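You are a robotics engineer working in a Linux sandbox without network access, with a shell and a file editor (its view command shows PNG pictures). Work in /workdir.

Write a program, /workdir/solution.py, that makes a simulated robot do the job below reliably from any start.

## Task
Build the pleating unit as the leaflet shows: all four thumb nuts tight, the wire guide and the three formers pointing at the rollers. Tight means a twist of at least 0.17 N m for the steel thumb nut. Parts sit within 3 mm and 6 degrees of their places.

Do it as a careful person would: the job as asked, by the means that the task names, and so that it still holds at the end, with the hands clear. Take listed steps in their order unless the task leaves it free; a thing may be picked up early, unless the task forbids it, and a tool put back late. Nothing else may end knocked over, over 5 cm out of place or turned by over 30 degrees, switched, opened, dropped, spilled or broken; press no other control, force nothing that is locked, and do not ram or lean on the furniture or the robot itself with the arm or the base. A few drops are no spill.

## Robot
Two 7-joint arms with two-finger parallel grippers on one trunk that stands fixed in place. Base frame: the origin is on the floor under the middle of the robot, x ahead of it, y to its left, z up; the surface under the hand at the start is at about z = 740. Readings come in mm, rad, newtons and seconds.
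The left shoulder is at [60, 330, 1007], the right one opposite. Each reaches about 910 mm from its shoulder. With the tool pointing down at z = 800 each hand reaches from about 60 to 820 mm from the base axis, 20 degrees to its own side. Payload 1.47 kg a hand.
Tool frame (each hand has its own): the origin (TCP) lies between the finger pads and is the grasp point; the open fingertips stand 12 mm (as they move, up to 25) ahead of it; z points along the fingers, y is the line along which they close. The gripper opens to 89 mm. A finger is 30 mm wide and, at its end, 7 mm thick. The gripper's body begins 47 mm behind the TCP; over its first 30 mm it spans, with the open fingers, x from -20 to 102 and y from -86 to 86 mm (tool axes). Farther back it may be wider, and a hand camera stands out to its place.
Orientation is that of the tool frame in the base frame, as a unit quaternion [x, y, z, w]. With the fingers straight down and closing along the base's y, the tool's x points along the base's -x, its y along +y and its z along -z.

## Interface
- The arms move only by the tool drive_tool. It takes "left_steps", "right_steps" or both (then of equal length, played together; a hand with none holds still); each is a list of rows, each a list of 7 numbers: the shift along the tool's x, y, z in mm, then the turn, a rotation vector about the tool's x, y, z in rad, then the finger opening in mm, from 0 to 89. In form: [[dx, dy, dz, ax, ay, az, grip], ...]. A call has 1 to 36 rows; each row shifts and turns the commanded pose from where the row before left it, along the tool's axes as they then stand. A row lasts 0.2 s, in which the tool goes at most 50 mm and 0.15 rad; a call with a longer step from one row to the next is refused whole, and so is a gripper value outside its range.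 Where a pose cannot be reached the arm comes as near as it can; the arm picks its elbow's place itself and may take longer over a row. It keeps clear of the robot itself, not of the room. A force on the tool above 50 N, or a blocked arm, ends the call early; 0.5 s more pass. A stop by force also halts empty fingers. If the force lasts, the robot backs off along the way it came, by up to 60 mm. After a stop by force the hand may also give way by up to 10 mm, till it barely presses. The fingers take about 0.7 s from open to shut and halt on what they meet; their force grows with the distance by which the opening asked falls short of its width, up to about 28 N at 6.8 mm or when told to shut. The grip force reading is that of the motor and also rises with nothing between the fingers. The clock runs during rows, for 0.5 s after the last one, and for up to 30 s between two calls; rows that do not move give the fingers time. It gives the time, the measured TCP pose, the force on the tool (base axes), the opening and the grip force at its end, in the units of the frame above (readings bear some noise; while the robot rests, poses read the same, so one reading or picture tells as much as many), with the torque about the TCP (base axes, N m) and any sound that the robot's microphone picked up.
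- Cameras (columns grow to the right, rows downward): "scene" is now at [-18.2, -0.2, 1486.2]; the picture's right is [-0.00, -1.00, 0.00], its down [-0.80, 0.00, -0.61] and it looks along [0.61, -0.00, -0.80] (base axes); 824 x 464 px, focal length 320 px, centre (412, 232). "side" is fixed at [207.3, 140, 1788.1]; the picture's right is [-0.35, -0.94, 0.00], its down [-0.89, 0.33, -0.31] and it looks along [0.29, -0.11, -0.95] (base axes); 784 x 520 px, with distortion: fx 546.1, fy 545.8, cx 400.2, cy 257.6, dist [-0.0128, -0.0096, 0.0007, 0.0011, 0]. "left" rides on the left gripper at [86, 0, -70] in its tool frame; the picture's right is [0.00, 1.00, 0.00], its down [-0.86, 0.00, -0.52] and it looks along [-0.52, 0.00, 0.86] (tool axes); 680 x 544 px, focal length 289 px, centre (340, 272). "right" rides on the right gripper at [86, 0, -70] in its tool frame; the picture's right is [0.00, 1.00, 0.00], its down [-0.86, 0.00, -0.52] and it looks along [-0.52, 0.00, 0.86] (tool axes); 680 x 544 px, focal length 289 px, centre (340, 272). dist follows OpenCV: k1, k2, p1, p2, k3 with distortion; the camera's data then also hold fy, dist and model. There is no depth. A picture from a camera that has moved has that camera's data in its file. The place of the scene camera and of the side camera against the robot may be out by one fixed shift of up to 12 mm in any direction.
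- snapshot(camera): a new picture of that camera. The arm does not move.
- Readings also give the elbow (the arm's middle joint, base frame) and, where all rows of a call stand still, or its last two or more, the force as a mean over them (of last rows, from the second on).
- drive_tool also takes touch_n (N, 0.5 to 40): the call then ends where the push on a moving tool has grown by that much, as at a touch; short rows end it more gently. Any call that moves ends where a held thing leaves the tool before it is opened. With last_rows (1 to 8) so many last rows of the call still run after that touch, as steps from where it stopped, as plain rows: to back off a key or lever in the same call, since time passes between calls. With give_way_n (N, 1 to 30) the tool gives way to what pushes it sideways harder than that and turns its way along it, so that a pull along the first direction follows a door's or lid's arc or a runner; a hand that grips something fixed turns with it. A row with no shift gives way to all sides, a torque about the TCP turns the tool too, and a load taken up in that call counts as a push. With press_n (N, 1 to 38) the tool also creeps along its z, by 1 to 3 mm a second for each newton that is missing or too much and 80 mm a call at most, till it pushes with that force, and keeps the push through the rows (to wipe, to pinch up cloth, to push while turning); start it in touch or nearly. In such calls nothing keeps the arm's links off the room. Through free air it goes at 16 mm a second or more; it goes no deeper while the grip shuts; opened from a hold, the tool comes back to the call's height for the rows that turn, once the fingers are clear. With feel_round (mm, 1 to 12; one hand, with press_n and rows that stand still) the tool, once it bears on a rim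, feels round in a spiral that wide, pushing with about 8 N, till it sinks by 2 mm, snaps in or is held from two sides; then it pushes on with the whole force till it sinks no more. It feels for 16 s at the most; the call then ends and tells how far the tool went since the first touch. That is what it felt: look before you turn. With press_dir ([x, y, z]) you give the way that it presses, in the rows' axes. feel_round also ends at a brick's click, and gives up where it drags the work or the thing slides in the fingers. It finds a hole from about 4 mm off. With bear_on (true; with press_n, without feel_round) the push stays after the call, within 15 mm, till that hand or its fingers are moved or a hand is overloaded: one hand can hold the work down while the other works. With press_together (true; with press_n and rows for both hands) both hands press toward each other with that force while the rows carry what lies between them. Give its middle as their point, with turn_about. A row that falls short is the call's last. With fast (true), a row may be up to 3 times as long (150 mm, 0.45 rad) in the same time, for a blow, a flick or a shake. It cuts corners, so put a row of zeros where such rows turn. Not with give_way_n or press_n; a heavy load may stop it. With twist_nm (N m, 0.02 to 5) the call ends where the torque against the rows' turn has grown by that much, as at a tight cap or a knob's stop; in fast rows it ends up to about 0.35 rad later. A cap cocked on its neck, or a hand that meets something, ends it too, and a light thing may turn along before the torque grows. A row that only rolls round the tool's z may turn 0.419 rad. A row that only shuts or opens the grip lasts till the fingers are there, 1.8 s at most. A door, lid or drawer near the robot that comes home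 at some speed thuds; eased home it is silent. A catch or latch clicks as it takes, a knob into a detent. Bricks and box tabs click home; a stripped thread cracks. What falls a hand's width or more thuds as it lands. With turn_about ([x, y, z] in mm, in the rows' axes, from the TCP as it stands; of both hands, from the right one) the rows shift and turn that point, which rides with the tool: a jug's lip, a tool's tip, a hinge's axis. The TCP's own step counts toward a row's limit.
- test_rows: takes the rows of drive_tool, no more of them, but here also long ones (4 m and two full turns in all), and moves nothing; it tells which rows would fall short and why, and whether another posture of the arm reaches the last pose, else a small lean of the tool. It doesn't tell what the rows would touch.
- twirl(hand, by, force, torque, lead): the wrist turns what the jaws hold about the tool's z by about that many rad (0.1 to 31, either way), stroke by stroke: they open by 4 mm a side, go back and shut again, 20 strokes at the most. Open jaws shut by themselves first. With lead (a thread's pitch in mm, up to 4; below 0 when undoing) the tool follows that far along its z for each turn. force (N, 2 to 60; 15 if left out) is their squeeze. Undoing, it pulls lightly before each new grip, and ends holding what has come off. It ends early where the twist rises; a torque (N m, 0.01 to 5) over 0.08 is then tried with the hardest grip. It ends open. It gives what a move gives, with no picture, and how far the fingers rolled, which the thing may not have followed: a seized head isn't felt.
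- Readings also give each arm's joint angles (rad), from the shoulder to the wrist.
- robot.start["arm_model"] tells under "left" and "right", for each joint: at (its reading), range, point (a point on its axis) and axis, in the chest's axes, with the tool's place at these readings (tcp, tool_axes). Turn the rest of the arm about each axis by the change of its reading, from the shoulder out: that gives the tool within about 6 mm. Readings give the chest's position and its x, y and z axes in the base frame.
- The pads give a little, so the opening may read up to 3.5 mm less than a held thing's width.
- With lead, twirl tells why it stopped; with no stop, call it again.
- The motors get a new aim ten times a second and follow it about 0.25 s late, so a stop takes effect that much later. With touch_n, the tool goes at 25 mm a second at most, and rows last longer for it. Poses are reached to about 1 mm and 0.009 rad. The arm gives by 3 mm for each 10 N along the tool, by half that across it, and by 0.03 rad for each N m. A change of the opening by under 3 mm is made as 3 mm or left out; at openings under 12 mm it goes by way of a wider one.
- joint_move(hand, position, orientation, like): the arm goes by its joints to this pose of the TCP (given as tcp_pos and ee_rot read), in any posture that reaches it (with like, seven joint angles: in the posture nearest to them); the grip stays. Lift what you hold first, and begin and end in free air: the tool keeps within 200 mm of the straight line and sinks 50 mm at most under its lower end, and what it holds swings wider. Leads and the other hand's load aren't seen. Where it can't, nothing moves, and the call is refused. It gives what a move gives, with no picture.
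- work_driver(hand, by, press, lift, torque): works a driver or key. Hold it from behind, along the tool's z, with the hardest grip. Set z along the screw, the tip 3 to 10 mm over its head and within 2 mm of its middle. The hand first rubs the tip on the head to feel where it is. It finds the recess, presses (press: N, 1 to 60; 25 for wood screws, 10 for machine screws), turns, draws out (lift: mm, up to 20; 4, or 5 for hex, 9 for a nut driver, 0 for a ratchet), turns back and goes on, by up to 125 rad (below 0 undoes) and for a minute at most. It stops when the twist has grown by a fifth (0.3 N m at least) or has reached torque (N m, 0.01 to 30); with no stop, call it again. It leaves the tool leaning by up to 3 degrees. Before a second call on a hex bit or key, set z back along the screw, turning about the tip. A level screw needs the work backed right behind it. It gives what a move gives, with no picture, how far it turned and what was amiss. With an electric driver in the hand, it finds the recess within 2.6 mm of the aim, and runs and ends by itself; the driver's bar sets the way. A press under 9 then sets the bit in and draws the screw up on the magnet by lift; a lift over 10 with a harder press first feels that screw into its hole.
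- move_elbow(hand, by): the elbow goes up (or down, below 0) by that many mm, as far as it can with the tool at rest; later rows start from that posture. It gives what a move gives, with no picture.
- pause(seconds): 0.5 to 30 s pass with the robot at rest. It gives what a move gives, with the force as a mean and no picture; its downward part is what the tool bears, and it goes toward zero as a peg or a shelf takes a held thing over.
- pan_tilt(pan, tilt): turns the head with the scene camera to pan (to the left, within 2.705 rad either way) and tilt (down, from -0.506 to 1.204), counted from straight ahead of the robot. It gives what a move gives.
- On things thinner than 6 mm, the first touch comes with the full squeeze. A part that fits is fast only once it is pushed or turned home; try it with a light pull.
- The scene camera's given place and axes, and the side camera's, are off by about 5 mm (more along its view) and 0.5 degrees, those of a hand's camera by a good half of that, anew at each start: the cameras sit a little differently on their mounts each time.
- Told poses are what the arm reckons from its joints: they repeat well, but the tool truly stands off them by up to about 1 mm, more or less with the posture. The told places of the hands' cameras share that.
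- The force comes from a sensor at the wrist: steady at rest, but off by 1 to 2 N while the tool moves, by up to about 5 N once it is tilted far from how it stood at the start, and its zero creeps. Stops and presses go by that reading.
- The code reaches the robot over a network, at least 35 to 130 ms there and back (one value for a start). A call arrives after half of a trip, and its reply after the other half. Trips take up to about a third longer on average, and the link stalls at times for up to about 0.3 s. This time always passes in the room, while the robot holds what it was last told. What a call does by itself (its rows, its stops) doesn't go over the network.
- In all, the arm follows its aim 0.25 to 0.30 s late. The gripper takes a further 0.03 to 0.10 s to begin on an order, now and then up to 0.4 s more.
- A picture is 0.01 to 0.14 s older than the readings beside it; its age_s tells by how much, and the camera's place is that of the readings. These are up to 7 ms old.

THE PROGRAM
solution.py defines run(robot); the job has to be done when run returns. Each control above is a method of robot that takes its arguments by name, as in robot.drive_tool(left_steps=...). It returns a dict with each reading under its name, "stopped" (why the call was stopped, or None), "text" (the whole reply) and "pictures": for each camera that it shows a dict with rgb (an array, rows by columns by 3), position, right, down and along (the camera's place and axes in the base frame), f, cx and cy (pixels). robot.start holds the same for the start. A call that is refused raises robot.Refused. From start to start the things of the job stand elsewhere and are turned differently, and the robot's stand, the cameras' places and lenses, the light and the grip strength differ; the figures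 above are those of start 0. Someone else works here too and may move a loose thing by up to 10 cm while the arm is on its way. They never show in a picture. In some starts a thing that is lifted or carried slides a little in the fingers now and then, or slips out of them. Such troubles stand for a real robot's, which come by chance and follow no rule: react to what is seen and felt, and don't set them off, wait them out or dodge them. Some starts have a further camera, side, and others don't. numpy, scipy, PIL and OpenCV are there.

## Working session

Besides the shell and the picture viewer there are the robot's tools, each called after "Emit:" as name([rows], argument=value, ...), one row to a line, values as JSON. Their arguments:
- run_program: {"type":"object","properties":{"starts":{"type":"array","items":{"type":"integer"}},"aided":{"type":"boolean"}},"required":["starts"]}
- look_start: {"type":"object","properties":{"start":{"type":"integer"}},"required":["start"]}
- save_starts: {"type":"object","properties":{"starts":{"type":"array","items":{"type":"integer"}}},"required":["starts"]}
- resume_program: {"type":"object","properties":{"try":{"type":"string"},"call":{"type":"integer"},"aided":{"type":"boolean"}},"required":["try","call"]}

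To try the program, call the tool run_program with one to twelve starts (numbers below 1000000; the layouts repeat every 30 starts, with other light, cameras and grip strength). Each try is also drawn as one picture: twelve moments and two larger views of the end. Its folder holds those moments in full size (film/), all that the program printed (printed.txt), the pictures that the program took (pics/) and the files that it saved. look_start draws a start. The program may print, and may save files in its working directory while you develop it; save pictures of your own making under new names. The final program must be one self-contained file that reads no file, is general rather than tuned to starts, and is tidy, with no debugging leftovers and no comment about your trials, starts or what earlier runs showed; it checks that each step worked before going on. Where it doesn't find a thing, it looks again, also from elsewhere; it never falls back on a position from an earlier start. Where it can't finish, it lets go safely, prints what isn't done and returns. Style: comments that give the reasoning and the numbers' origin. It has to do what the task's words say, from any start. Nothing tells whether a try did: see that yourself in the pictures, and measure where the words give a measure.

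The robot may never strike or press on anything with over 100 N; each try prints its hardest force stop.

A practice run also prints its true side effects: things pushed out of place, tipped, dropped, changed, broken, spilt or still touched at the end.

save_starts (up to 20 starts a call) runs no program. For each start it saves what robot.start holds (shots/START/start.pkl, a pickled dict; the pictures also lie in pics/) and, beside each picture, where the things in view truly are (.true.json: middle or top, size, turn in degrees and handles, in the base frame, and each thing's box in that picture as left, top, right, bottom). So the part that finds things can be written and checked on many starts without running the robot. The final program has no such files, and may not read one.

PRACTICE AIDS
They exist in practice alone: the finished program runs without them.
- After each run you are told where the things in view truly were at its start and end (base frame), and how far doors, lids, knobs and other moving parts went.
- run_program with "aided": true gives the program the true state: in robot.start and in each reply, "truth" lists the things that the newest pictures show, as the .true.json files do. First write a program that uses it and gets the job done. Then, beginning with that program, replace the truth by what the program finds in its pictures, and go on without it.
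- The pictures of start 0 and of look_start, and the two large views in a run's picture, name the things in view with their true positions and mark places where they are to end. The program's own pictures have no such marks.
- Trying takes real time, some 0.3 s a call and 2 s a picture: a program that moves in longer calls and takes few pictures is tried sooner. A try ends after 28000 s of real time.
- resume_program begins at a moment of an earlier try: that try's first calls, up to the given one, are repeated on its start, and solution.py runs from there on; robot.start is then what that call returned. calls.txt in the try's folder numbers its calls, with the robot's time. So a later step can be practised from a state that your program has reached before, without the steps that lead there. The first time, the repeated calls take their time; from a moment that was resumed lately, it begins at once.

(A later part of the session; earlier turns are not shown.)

View /workdir/tmp/m10.png

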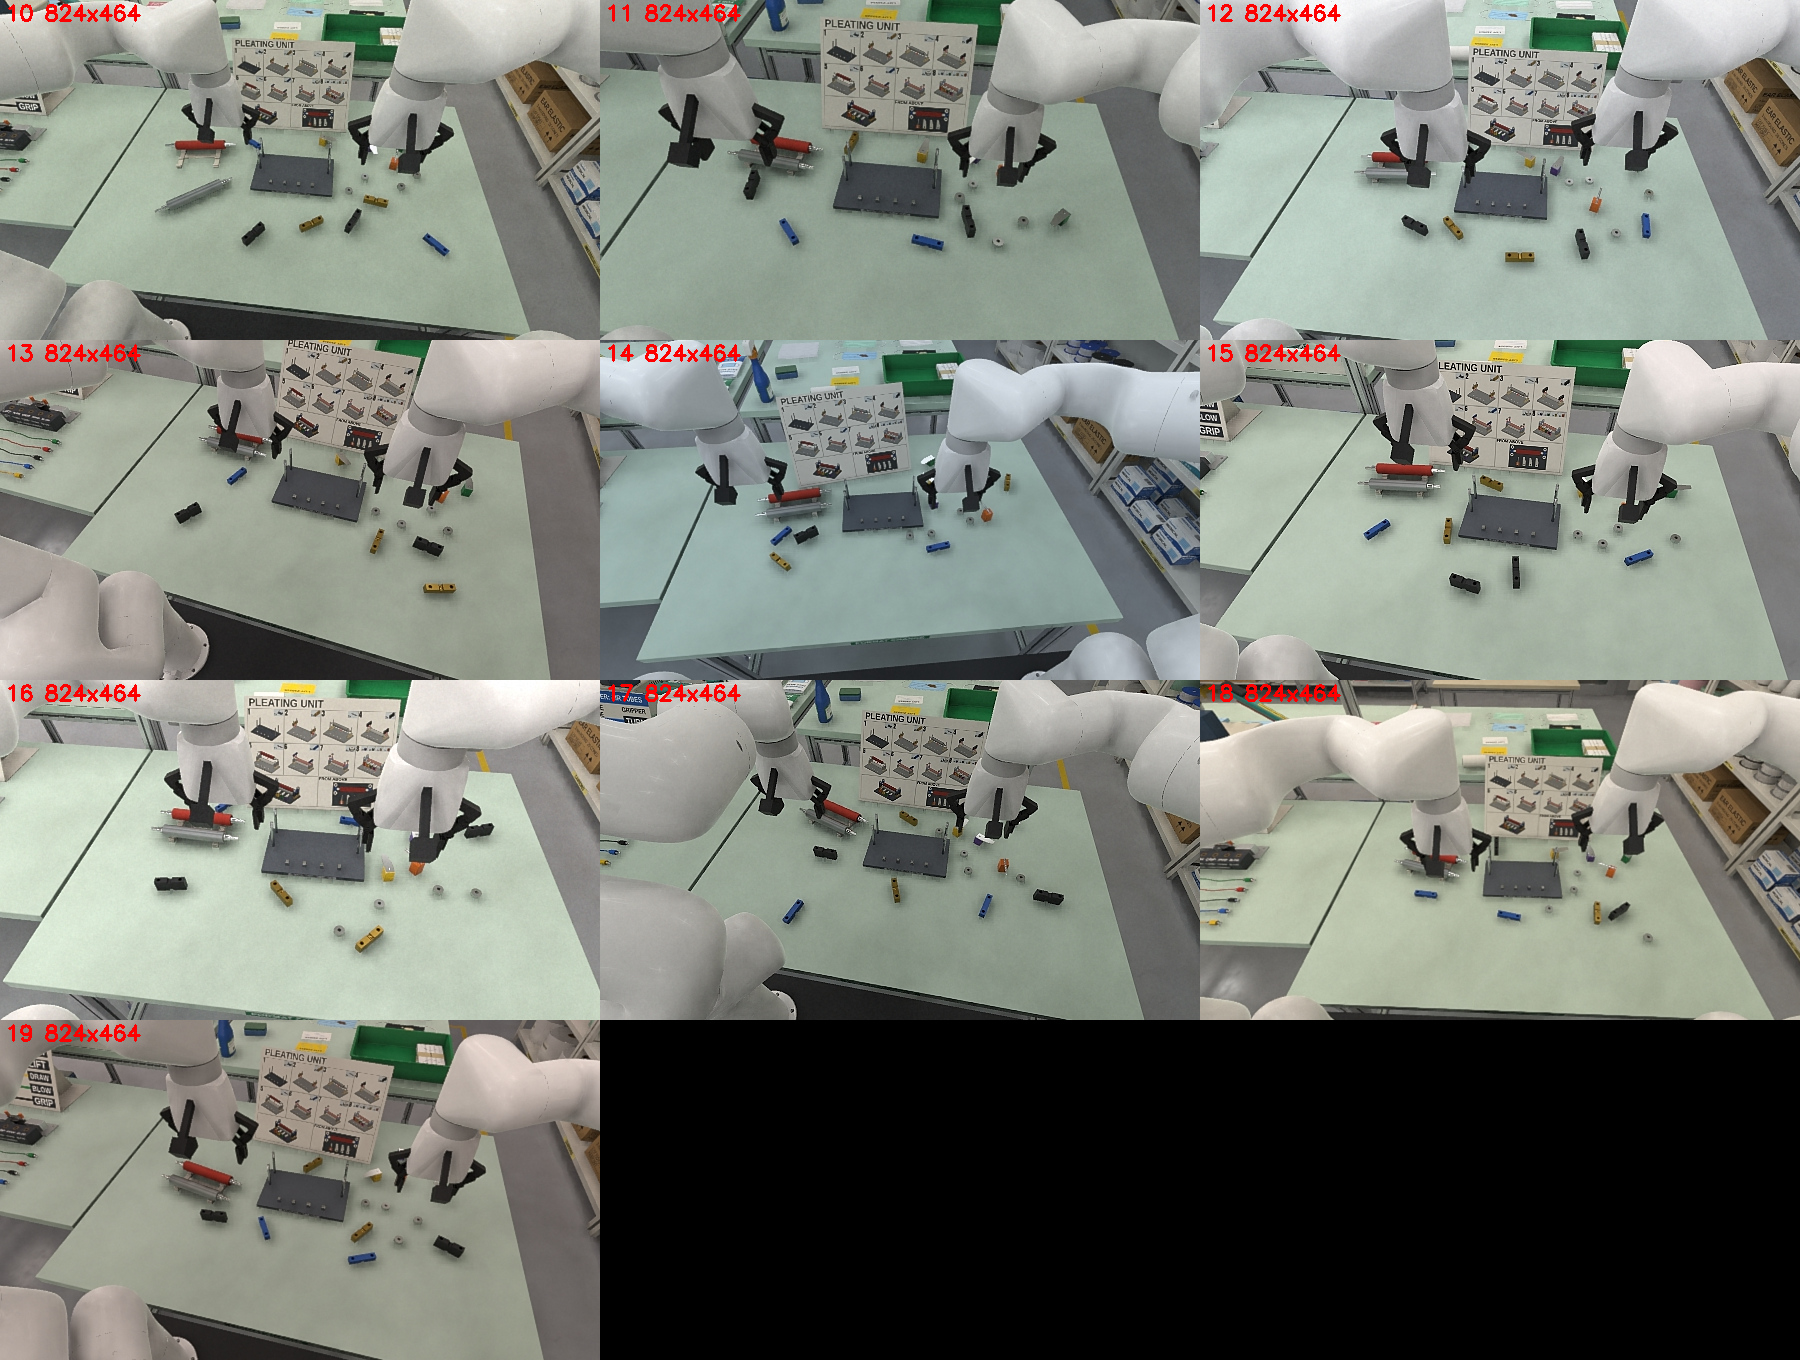

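View /workdir/tmp/m20.png

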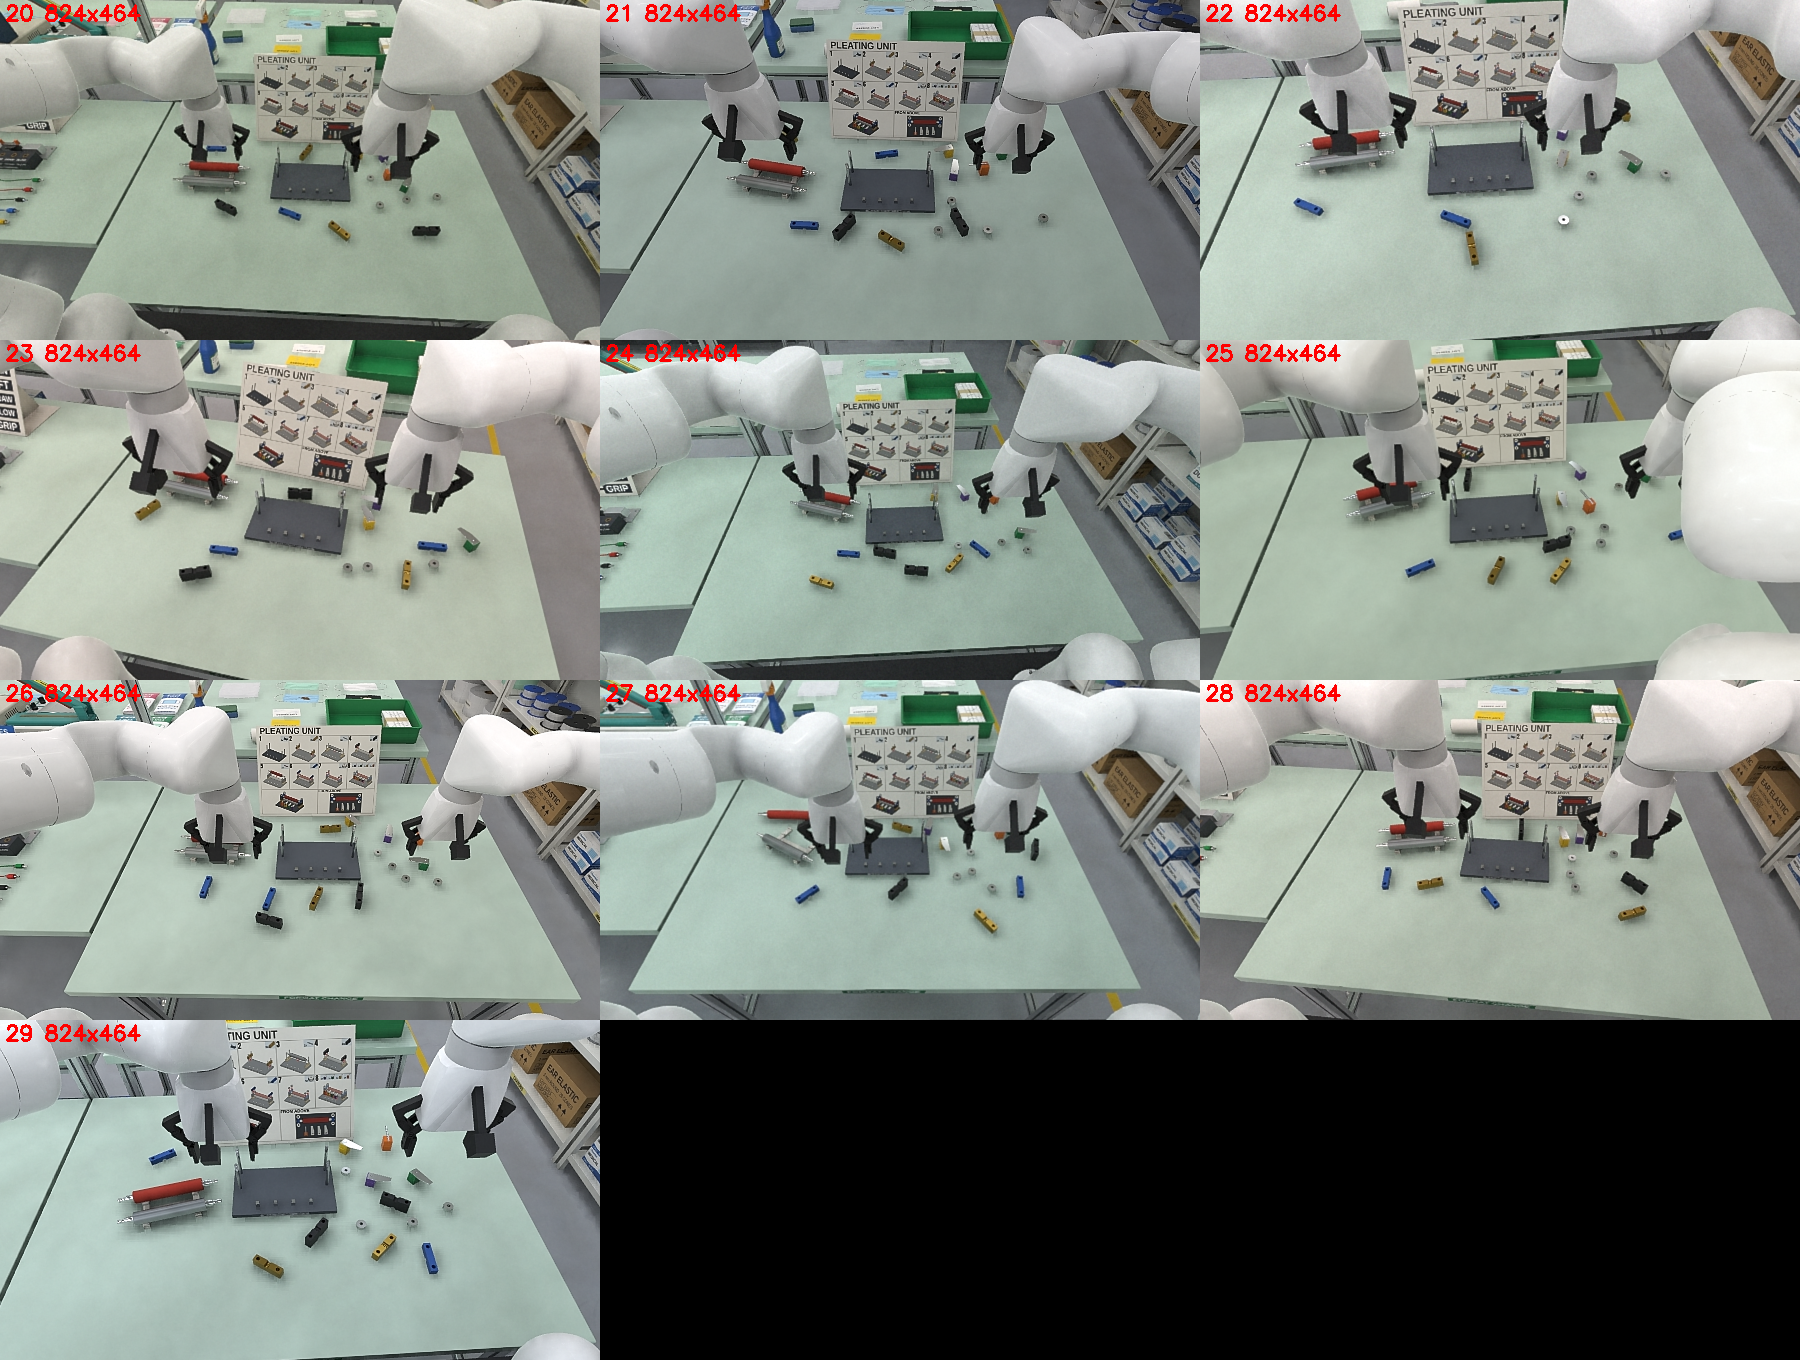

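```bash
cd /workdir; cat > tmp/crop.py <<'E'
import cv2, sys
f,x0,y0,x1,y1,s=sys.argv[1],*map(int,sys.argv[2:7])
im=cv2.imread(f)[y0:y1,x0:x1]
cv2.imwrite(sys.argv[7] if len(sys.argv)>7 else 'tmp/c.png',cv2.resize(im,None,fx=s,fy=s,interpolation=cv2.INTER_CUBIC))
E
python3 tmp/crop.py shots/21/pics/000_scene.png 300 60 560 280 5 tmp/c.png; python3 tmp/crop.py shots/21/pics/000_side.png 0 0 784 520 2 tmp/c2.png; cat shots/21/pics/000_scene.json shots/21/pics/000_side.json
```

```text
{"position": [-15.1, 2.0, 1490.1], "right": [0.0241, -0.9997, 0.0], "down": [-0.7671, -0.0185, -0.6413], "along": [0.6411, 0.0155, -0.7673], "f": 331.5, "cx": 412.0, "cy": 232.0, "age_s": 0.043}{"position": [209.7, 199.6, 1794.4], "right": [-0.2755, -0.9613, 0.0], "down": [-0.9007, 0.2582, -0.3493], "along": [0.3358, -0.0962, -0.937], "f": 591.8, "cx": 400.2, "cy": 257.6, "fy": 591.5, "dist": [-0.0128, -0.0096, 0.0007, 0.0011, 0], "model": "radial", "age_s": 0.12}
```

View /workdir/tmp/c.png

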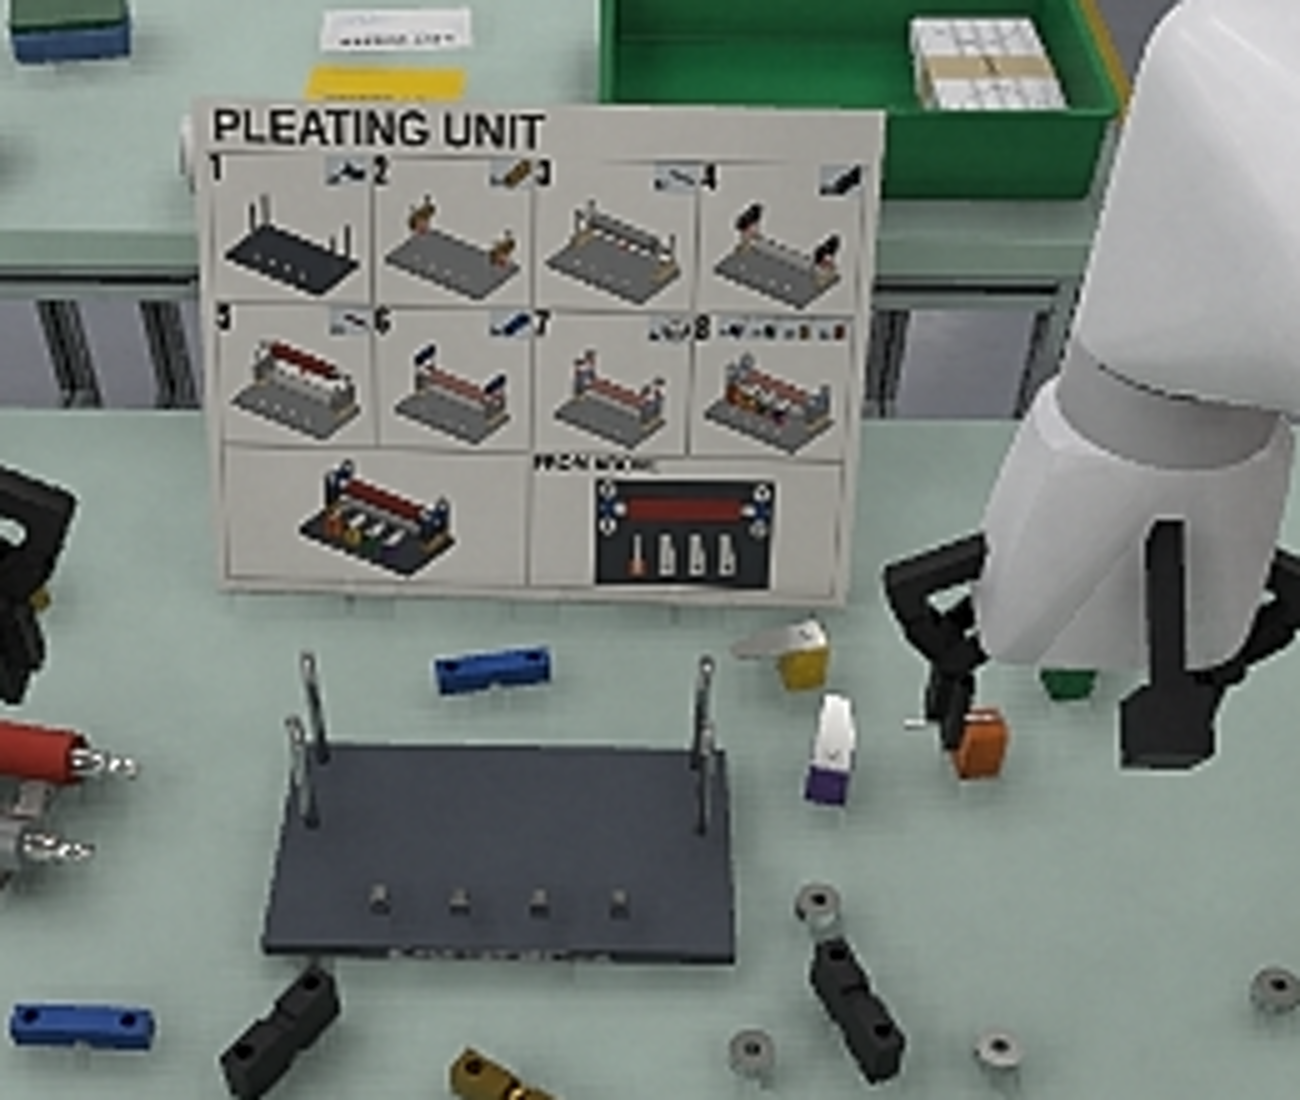

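View /workdir/tmp/c2.png

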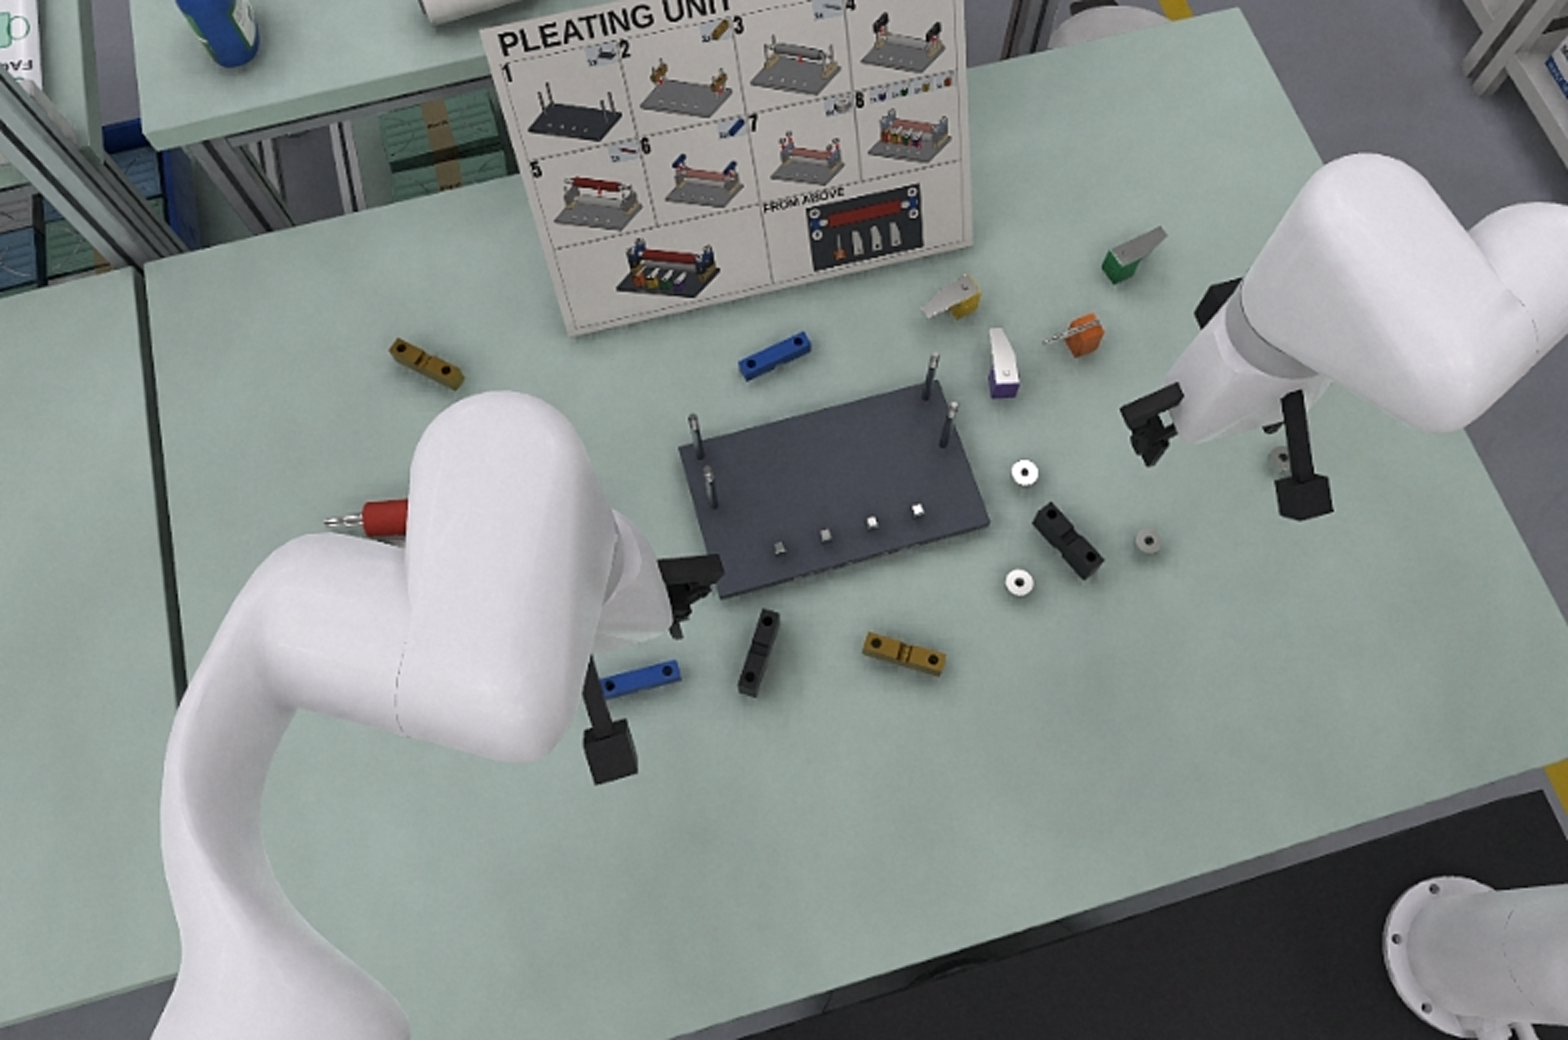

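Emit:
look_start(start=21)

```text
time: 0.0
left_tcp_pos: [433.1, 265.2, 1050.7]
left_ee_rot: [0.0, 1.0, 0.0, 0.0]
left_wrist_force: [0.0, 0.0, 0.0]
left_torque: [0.0, 0.0, 0.0]
left_opening: 88.9
left_gripper_force: 0.0
left_joint angles: [1.201, -0.543, -0.806, 2.124, -0.386, 1.424, -2.609]
left_elbow: [52.0, 455.9, 1276.9]
right_tcp_pos: [483.3, -198.7, 982.5]
right_ee_rot: [-0.001, 1.0, 0.0, 0.0]
right_wrist_force: [0.0, 0.0, 0.0]
right_torque: [0.0, 0.0, 0.0]
right_opening: 88.9
right_gripper_force: 0.1
right_joint angles: [1.323, -0.176, -0.969, 2.101, -0.159, 1.147, -2.714]
right_elbow: [97.1, -361.9, 1301.0]
chest position: [0.1, -0.1, 1007.1]
chest axes: [[1.0, 0.0004, 0.0], [-0.0004, 1.0, 0.0], [0.0, 0.0, 1.0]]
head pan, tilt: [0.024, 0.874]
pictures: runs/003_start21/pics/000_scene.png, runs/003_start21/pics/000_right.png, runs/003_start21/pics/000_left.png, runs/003_start21/pics/000_side.png
```

```bash
cd /workdir; mkdir -p dev; cat > dev/base.py <<'E'
import numpy as np, cv2, pickle
from scipy.spatial.transform import Rotation as Rot
def down(yaw=0., pitch=0.):
    """fingers down; yaw about base z; pitch>0 tips the fingers forward (+x)"""
    R0=np.diag([-1.,1.,-1.])
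    return Rot.from_euler('z',yaw).as_matrix()@Rot.from_euler('y',-pitch).as_matrix()@R0
class Bot:
    def __init__(s,robot):
        s.r=robot; s.last=robot.start; s.n=0
        s.grip={h:robot.start[h+'_opening'] for h in('left','right')}
    def pose(s,h):
        return np.array(s.last[h+'_tcp_pos'],float),Rot.from_quat(s.last[h+'_ee_rot']).as_matrix()
    def rows(s,h,p1,R1,grip=None,v=45,w=0.14):
        p,R=s.pose(h)
        if grip is not None: s.grip[h]=grip
        rv=Rot.from_matrix(R.T@R1).as_rotvec()
        n=max(1,int(np.ceil(max(np.linalg.norm(p1-p)/v,np.linalg.norm(rv)/w))))
        out=[]
        for i in range(n):
            Ri=R@Rot.from_rotvec(rv*i/n).as_matrix()
            out.append([*map(float,Ri.T@(p1-p)/n),*map(float,rv/n),float(min(89,s.grip[h]))])
        return out
    def move(s,h,p1,R1=None,grip=None,v=45,w=.14,**k):
        if R1 is None: R1=s.pose(h)[1]
        rows=s.rows(h,np.array(p1,float),R1,grip,v,w)
        for i in range(0,len(rows),36):
            s.last=s.r.drive_tool(**{h+'_steps':rows[i:i+36]},**k)
        p,R=s.pose(h)
        print('move',h,np.round(p1,1),'->',p,'rot err',round(np.linalg.norm(Rot.from_matrix(R.T@R1).as_rotvec()),4),s.last['stopped'],'t',s.last['time'],'pics',list(s.last.get('pictures',{})))
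        return s.last
    def snap(s,c,name=None):
        r=s.r.snapshot(camera=c)
        pic=r['pictures'][c]
        if name: pickle.dump(r,open(name+'.pkl','wb'))
        return pic
E
cat dev/base.py > solution.py; cat >> solution.py <<'E'
def run(robot):
    b=Bot(robot)
    print(robot.start.get('truth'))
    r=b.move('left',[400,450,1050],down())
    print(r['text']); print(r.keys())
    b.move('right',[400,-400,1050],down())
    b.snap('scene','s0')
    b.move('right',[500,40,1000],down(0,0.5))
    b.snap('right','r0')
    b.move('right',[640,40,1000],down(0,0.6))
    b.snap('right','r1')
    for y in (150,40,-70):
        for z in (1000,920):
            b.move('right',[770,y,z],down(0,0.7))
            b.snap('right',f'r_{y}_{z}')
    b.move('right',[600,40,950],down(0,0))
    b.snap('right','r2')
    b.move('right',[600,40,900],down(0,0))
    b.snap('right','r3')
    b.move('right',[700,40,920],down(0,-0.5))
    b.snap('right','r4')
    b.move('right',[750,-230,850],down(0,0))
    b.snap('right','r5')
    b.move('right',[500,-100,830],down(0,0))
    b.snap('right','r6')
    b.move('right',[500,-300,950],down(0,0))
    b.move('left',[620,400,900],down(0,0))
    b.snap('left','l0')
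E
```

```text
(no output)
```

Emit:
run_program(starts=[21], aided=true)

```text
start 21: the program ran to its end; ended at 32 s after 32 calls; force stops 0; side effects: none; picture: runs/004_start21/film.png
truly, at the start (base frame, mm): gold saddle middle [834.0, 395.0, 751.0], turned 136.0 degrees; gold saddle middle [429.0, 36.0, 751.0], turned 147.0 degrees; bare metal roller middle [600.0, 402.0, 764.0], turned -101.0 degrees; black saddle middle [464.0, 159.0, 756.0], turned -123.0 degrees; black saddle middle [488.0, -141.0, 756.0], turned 112.0 degrees; red rubber roller middle [667.0, 389.0, 764.0], turned -101.0 degrees; blue saddle middle [472.0, 267.0, 748.0], turned 179.0 degrees; blue saddle middle [750.0, 65.0, 748.0], turned 12.0 degrees; orange wire guide middle [681.0, -212.0, 761.0], turned 7.0 degrees; yellow pleat former middle [753.0, -112.0, 758.0], turned 14.0 degrees; green pleat former middle [756.0, -316.0, 756.0], turned -168.0 degrees; purple pleat former middle [678.0, -144.0, 755.0], turned -102.0 degrees; steel thumb nut middle [564.0, -127.0, 747.0], turned -78.0 degrees; steel thumb nut middle [463.0, -85.0, 747.0], turned 14.0 degrees; steel thumb nut middle [468.0, -214.0, 747.0], turned 160.0 degrees; steel thumb nut middle [511.0, -368.0, 747.0], turned 94.0 degrees
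truly, at the end (base frame, mm): gold saddle middle [834.0, 395.0, 751.0], turned 136.0 degrees; gold saddle middle [429.0, 36.0, 751.0], turned 147.0 degrees; bare metal roller middle [600.0, 402.0, 764.0], turned -101.0 degrees; black saddle middle [464.0, 159.0, 756.0], turned -123.0 degrees; black saddle middle [488.0, -141.0, 756.0], turned 112.0 degrees; red rubber roller middle [667.0, 389.0, 764.0], turned -101.0 degrees; blue saddle middle [472.0, 267.0, 748.0], turned 179.0 degrees; blue saddle middle [750.0, 65.0, 748.0], turned 12.0 degrees; orange wire guide middle [681.0, -212.0, 761.0], turned 7.0 degrees; yellow pleat former middle [753.0, -112.0, 758.0], turned 14.0 degrees; green pleat former middle [756.0, -316.0, 756.0], turned -168.0 degrees; purple pleat former middle [678.0, -144.0, 755.0], turned -102.0 degrees; steel thumb nut middle [564.0, -127.0, 747.0], turned -78.0 degrees; steel thumb nut middle [463.0, -85.0, 747.0], turned 14.0 degrees; steel thumb nut middle [468.0, -214.0, 747.0], turned 160.0 degrees; steel thumb nut middle [511.0, -368.0, 747.0], turned 94.0 degrees
.2]
left_torque: [0.02, -0.05, 0.0]
left_opening: 88.9
left_gripper_force: 0.0
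left_joint angles: [0.958, -0.817, -0.897, 2.15, -0.604, 1.574, -2.897]
left_elbow: [-15.9, 509.9, 1231.2]
right_tcp_pos: [483.3, -198.8, 982.5]
right_ee_rot: [-0.001, 1.0, 0.0, 0.0]
right_wrist_force: [-0.2, -0.4, 0.0]
right_torque: [0.05, -0.03, 0.0]
right_opening: 88.9
right_gripper_force: 0.1
right_joint angles: [1.323, -0.175, -0.969, 2.1, -0.159, 1.147, -2.716]
right_elbow: [97.1, -361.9, 1301.0]
left joints allow a turn about the tool's z of: [0.873, -6.283]
chest position: [0.1, -0.2, 1007.1]
chest axes: [[1.0, 0.0001, 0.0], [-0.0001, 1.0, 0.0001], [0.0, -0.0001, 1.0]]
head pan, tilt: [0.024, 0.874]
dict_keys(['stopped', 'text', 'time', 'left_tcp_pos', 'left_ee_rot', 'left_wrist_force', 'left_torque', 'left_opening', 'left_gripper_force', 'left_joint angles', 'left_elbow', 'right_tcp_pos', 'right_ee_rot', 'right_wrist_force', 'right_torque', 'right_opening', 'right_gripper_force', 'right_joint angles', 'right_elbow', "left joints allow a turn about the tool's z of", 'chest position', 'chest axes', 'head pan, tilt', 'truth', 'pictures'])
move right [ 400 -400 1050] -> [ 399.5 -399.9 1050.2] rot err 0.0035 None t 3.3 pics []
move right [ 500   40 1000] -> [501.4  39.  999.7] rot err 0.0097 None t 6.9 pics []
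move right [ 640   40 1000] -> [639.9  41.  999.4] rot err 0.0057 None t 9.1 pics []
move right [ 770  150 1000] -> [742.2 126.5 999.3] rot err 0.0166 None t 10.7 pics []
move right [770 150 920] -> [744.4 128.8 989.5] rot err 0.0166 None t 11.7 pics []
move right [ 770   40 1000] -> [ 770.3   40.2 1000. ] rot err 0.0037 None t 13.2 pics []
move right [770  40 920] -> [770.7  40.4 921.3] rot err 0.0045 None t 14.3 pics []
move right [ 770  -70 1000] -> [769.7 -69.5 998.8] rot err 0.0082 None t 15.8 pics []
move right [770 -70 920] -> [770.1 -70.5 920.3] rot err 0.0066 None t 16.9 pics []
move right [600  40 950] -> [601.1  40.5 948.7] rot err 0.0049 None t 19.5 pics []
move right [600  40 900] -> [599.7  40.4 900.6] rot err 0.0035 None t 20.5 pics []
move right [700  40 920] -> [626.8  39.9 906.9] rot err 0.36 None t 22.5 pics []
move right [ 750 -230  850] -> [ 749.3 -229.3  850.7] rot err 0.0066 None t 25.3 pics []
move right [ 500 -100  830] -> [500.  -99.5 830.5] rot err 0.0045 None t 27.6 pics []
move right [ 500 -300  950] -> [ 500.  -301.2  948.8] rot err 0.0028 None t 30.2 pics []
move left [620 400 900] -> [620.2 400.8 900.4] rot err 0.004 None t 32.1 pics []
```

```bash
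cd /workdir; ls runs/004_start21 runs/004_start21/pics; head -c 1500 runs/004_start21/printed.txt; cat runs/004_start21/calls.txt | head -20
```

```text
runs/004_start21:
calls.txt
film
film.png
l0.pkl
pics
printed.txt
r0.pkl
r1.pkl
r2.pkl
r3.pkl
r4.pkl
r5.pkl
r6.pkl
r_-70_1000.pkl
r_-70_920.pkl
r_150_1000.pkl
r_150_920.pkl
r_40_1000.pkl
r_40_920.pkl
s0.pkl
solution.py

runs/004_start21/pics:
000_left.json
000_left.png
000_right.json
000_right.png
000_scene.json
000_scene.png
000_side.json
000_side.png
003_scene.json
003_scene.png
005_right.json
005_right.png
008_right.json
008_right.png
010_right.json
010_right.png
012_right.json
012_right.png
014_right.json
014_right.png
017_right.json
017_right.png
019_right.json
019_right.png
021_right.json
021_right.png
024_right.json
024_right.png
026_right.json
026_right.png
028_right.json
028_right.png
031_right.json
031_right.png
033_right.json
033_right.png
037_left.json
037_left.png
[{'name': 'gold saddle', 'centre': [834.0, 395.0, 751.0], 'size': [16.0, 72.0, 22.0], 'yaw': 136.0, 'tilt': 0, 'foot_top_z': [740.0, 762.0]}, {'name': 'gold saddle', 'centre': [429.0, 36.0, 751.0], 'size': [16.0, 72.0, 22.0], 'yaw': 147.0, 'tilt': 0, 'foot_top_z': [740.0, 762.0]}, {'name': 'bare metal roller', 'centre': [600.0, 402.0, 764.0], 'size': [248.0, 32.0, 32.0], 'yaw': -101.0, 'tilt': 0, 'foot_top_z': [748.0, 780.0]}, {'name': 'black saddle', 'centre': [464.0, 159.0, 756.0], 'size': [16.0, 72.0, 32.0], 'yaw': -123.0, 'tilt': 0, 'foot_top_z': [740.0, 772.0]}, {'name': 'black saddle', 'centre': [488.0, -141.0, 756.0], 'size': [16.0, 72.0, 32.0], 'yaw': 112.0, 'tilt': 0, 'foot_top_z': [740.0, 772.0]}, {'name': 'red rubber roller', 'centre': [667.0, 389.0, 764.0], 'size': [248.0, 32.0, 32.0], 'yaw': -101.0, 'tilt': 0, 'foot_top_z': [748.0, 780.0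]}, {'name': 'blue saddle', 'centre': [472.0, 267.0, 748.0], 'size': [16.0, 72.0, 16.0], 'yaw': 179.0, 'tilt': 0, 'foot_top_z': [740.0, 756.0]}, {'name': 'blue saddle', 'centre': [750.0, 65.0, 748.0], 'size': [16.0, 72.0, 16.0], 'yaw': 12.0, 'tilt': 0, 'foot_top_z': [740.0, 756.0]}, {'name': 'orange wire guide', 'centre': [681.0, -212.0, 761.0], 'size': [24.0, 62.0, 42.0], 'yaw': 7.0, 'tilt': 0, 'foot_top_z': [740.0, 781.0]}, {'name': 'yellow pleat former', 'centre': [753.0, -112.0, 758.0], 'size': [24.0, 62.0, 36.0], 'yaw': 14.0, 'tilt': 0, 'foot_top_z': [740.0, 775.0]}, {'name': 'green pleat former', 'centre': [756.0, -316.0, 751 1.6 s drive_tool
2 3.3 s drive_tool
3 3.4 s snapshot
4 6.9 s drive_tool
5 7.0 s snapshot
6 9.1 s drive_tool
7 9.1 s snapshot
8 10.7 s drive_tool
9 10.8 s snapshot
10 11.7 s drive_tool
11 11.7 s snapshot
12 13.2 s drive_tool
13 13.3 s snapshot
14 14.3 s drive_tool
15 14.3 s snapshot
16 15.8 s drive_tool
17 15.8 s snapshot
18 16.9 s drive_tool
19 17.0 s snapshot
20 19.5 s drive_tool
```

View /workdir/runs/004_start21/film.png

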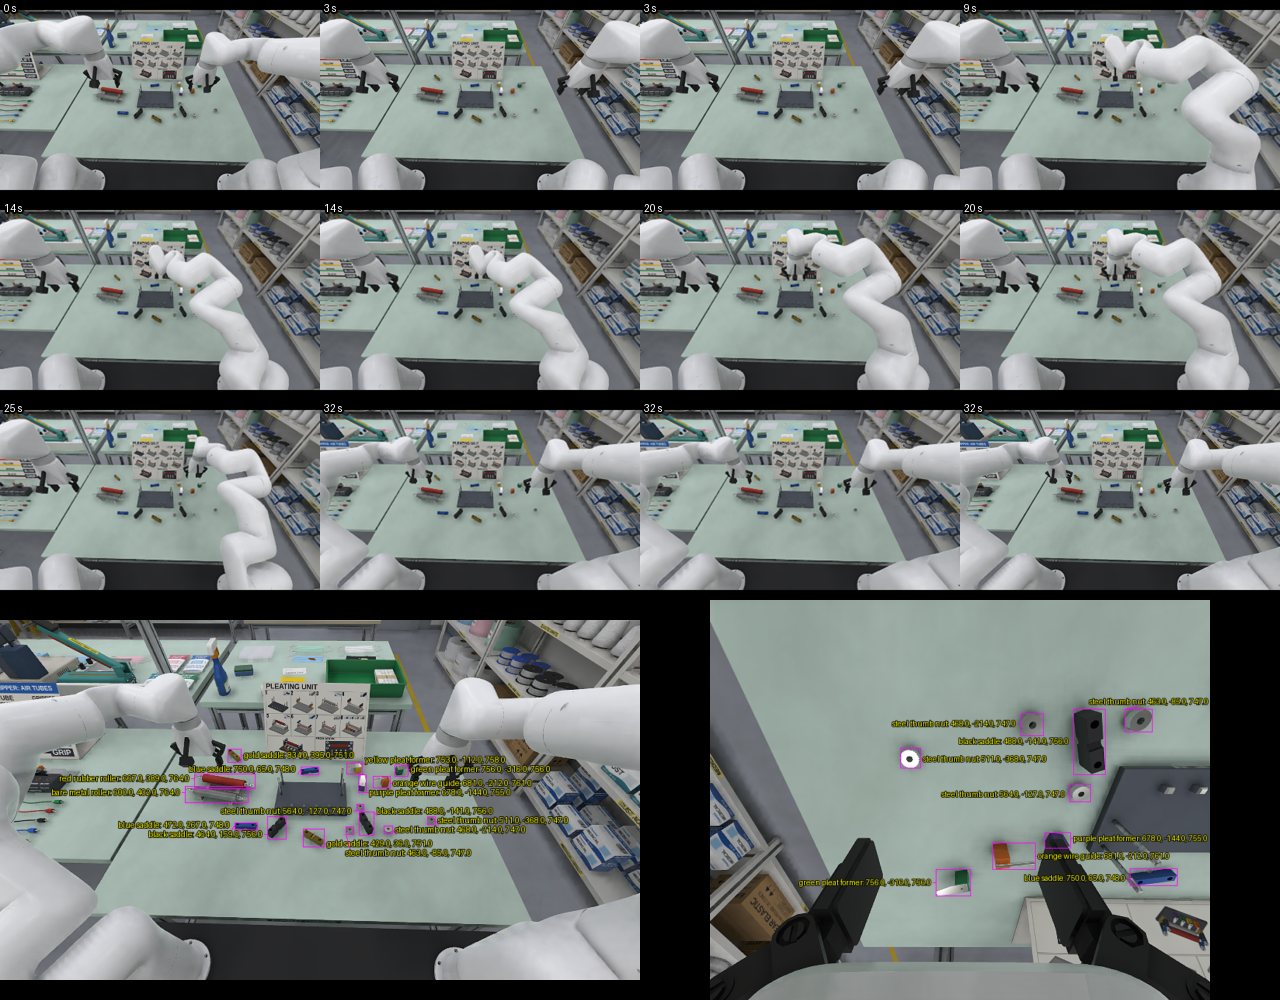

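```bash
cd /workdir; cat > tmp/mo.py <<'E'
import cv2, sys, numpy as np
# usage: mo.py out cols scale rot files...
out,cols,sc,rot=sys.argv[1],int(sys.argv[2]),float(sys.argv[3]),int(sys.argv[4])
ims=[]
for f in sys.argv[5:]:
    im=cv2.imread(f)
    if rot: im=im[::-1,::-1].copy()
    im=cv2.resize(im,None,fx=sc,fy=sc,interpolation=cv2.INTER_CUBIC if sc>1 else cv2.INTER_AREA)
    cv2.putText(im,f.split('/')[-1],(5,20),0,0.6,(0,0,255),2); ims.append(im)
H=max(i.shape[0] for i in ims);W=max(i.shape[1] for i in ims)
ims=[cv2.copyMakeBorder(i,0,H-i.shape[0],0,W-i.shape[1],cv2.BORDER_CONSTANT) for i in ims]
while len(ims)%cols: ims.append(np.zeros_like(ims[0]))
cv2.imwrite(out,np.vstack([np.hstack(ims[i:i+cols]) for i in range(0,len(ims),cols)]))
E
P=runs/004_start21/pics; python3 tmp/mo.py tmp/a.png 2 1.4 1 $P/008_right.png $P/014_right.png $P/017_right.png $P/021_right.png;  python3 tmp/mo.py tmp/b.png 2 1.4 1 $P/024_right.png $P/026_right.png $P/031_right.png $P/033_right.png
```

```text
(no output)
```

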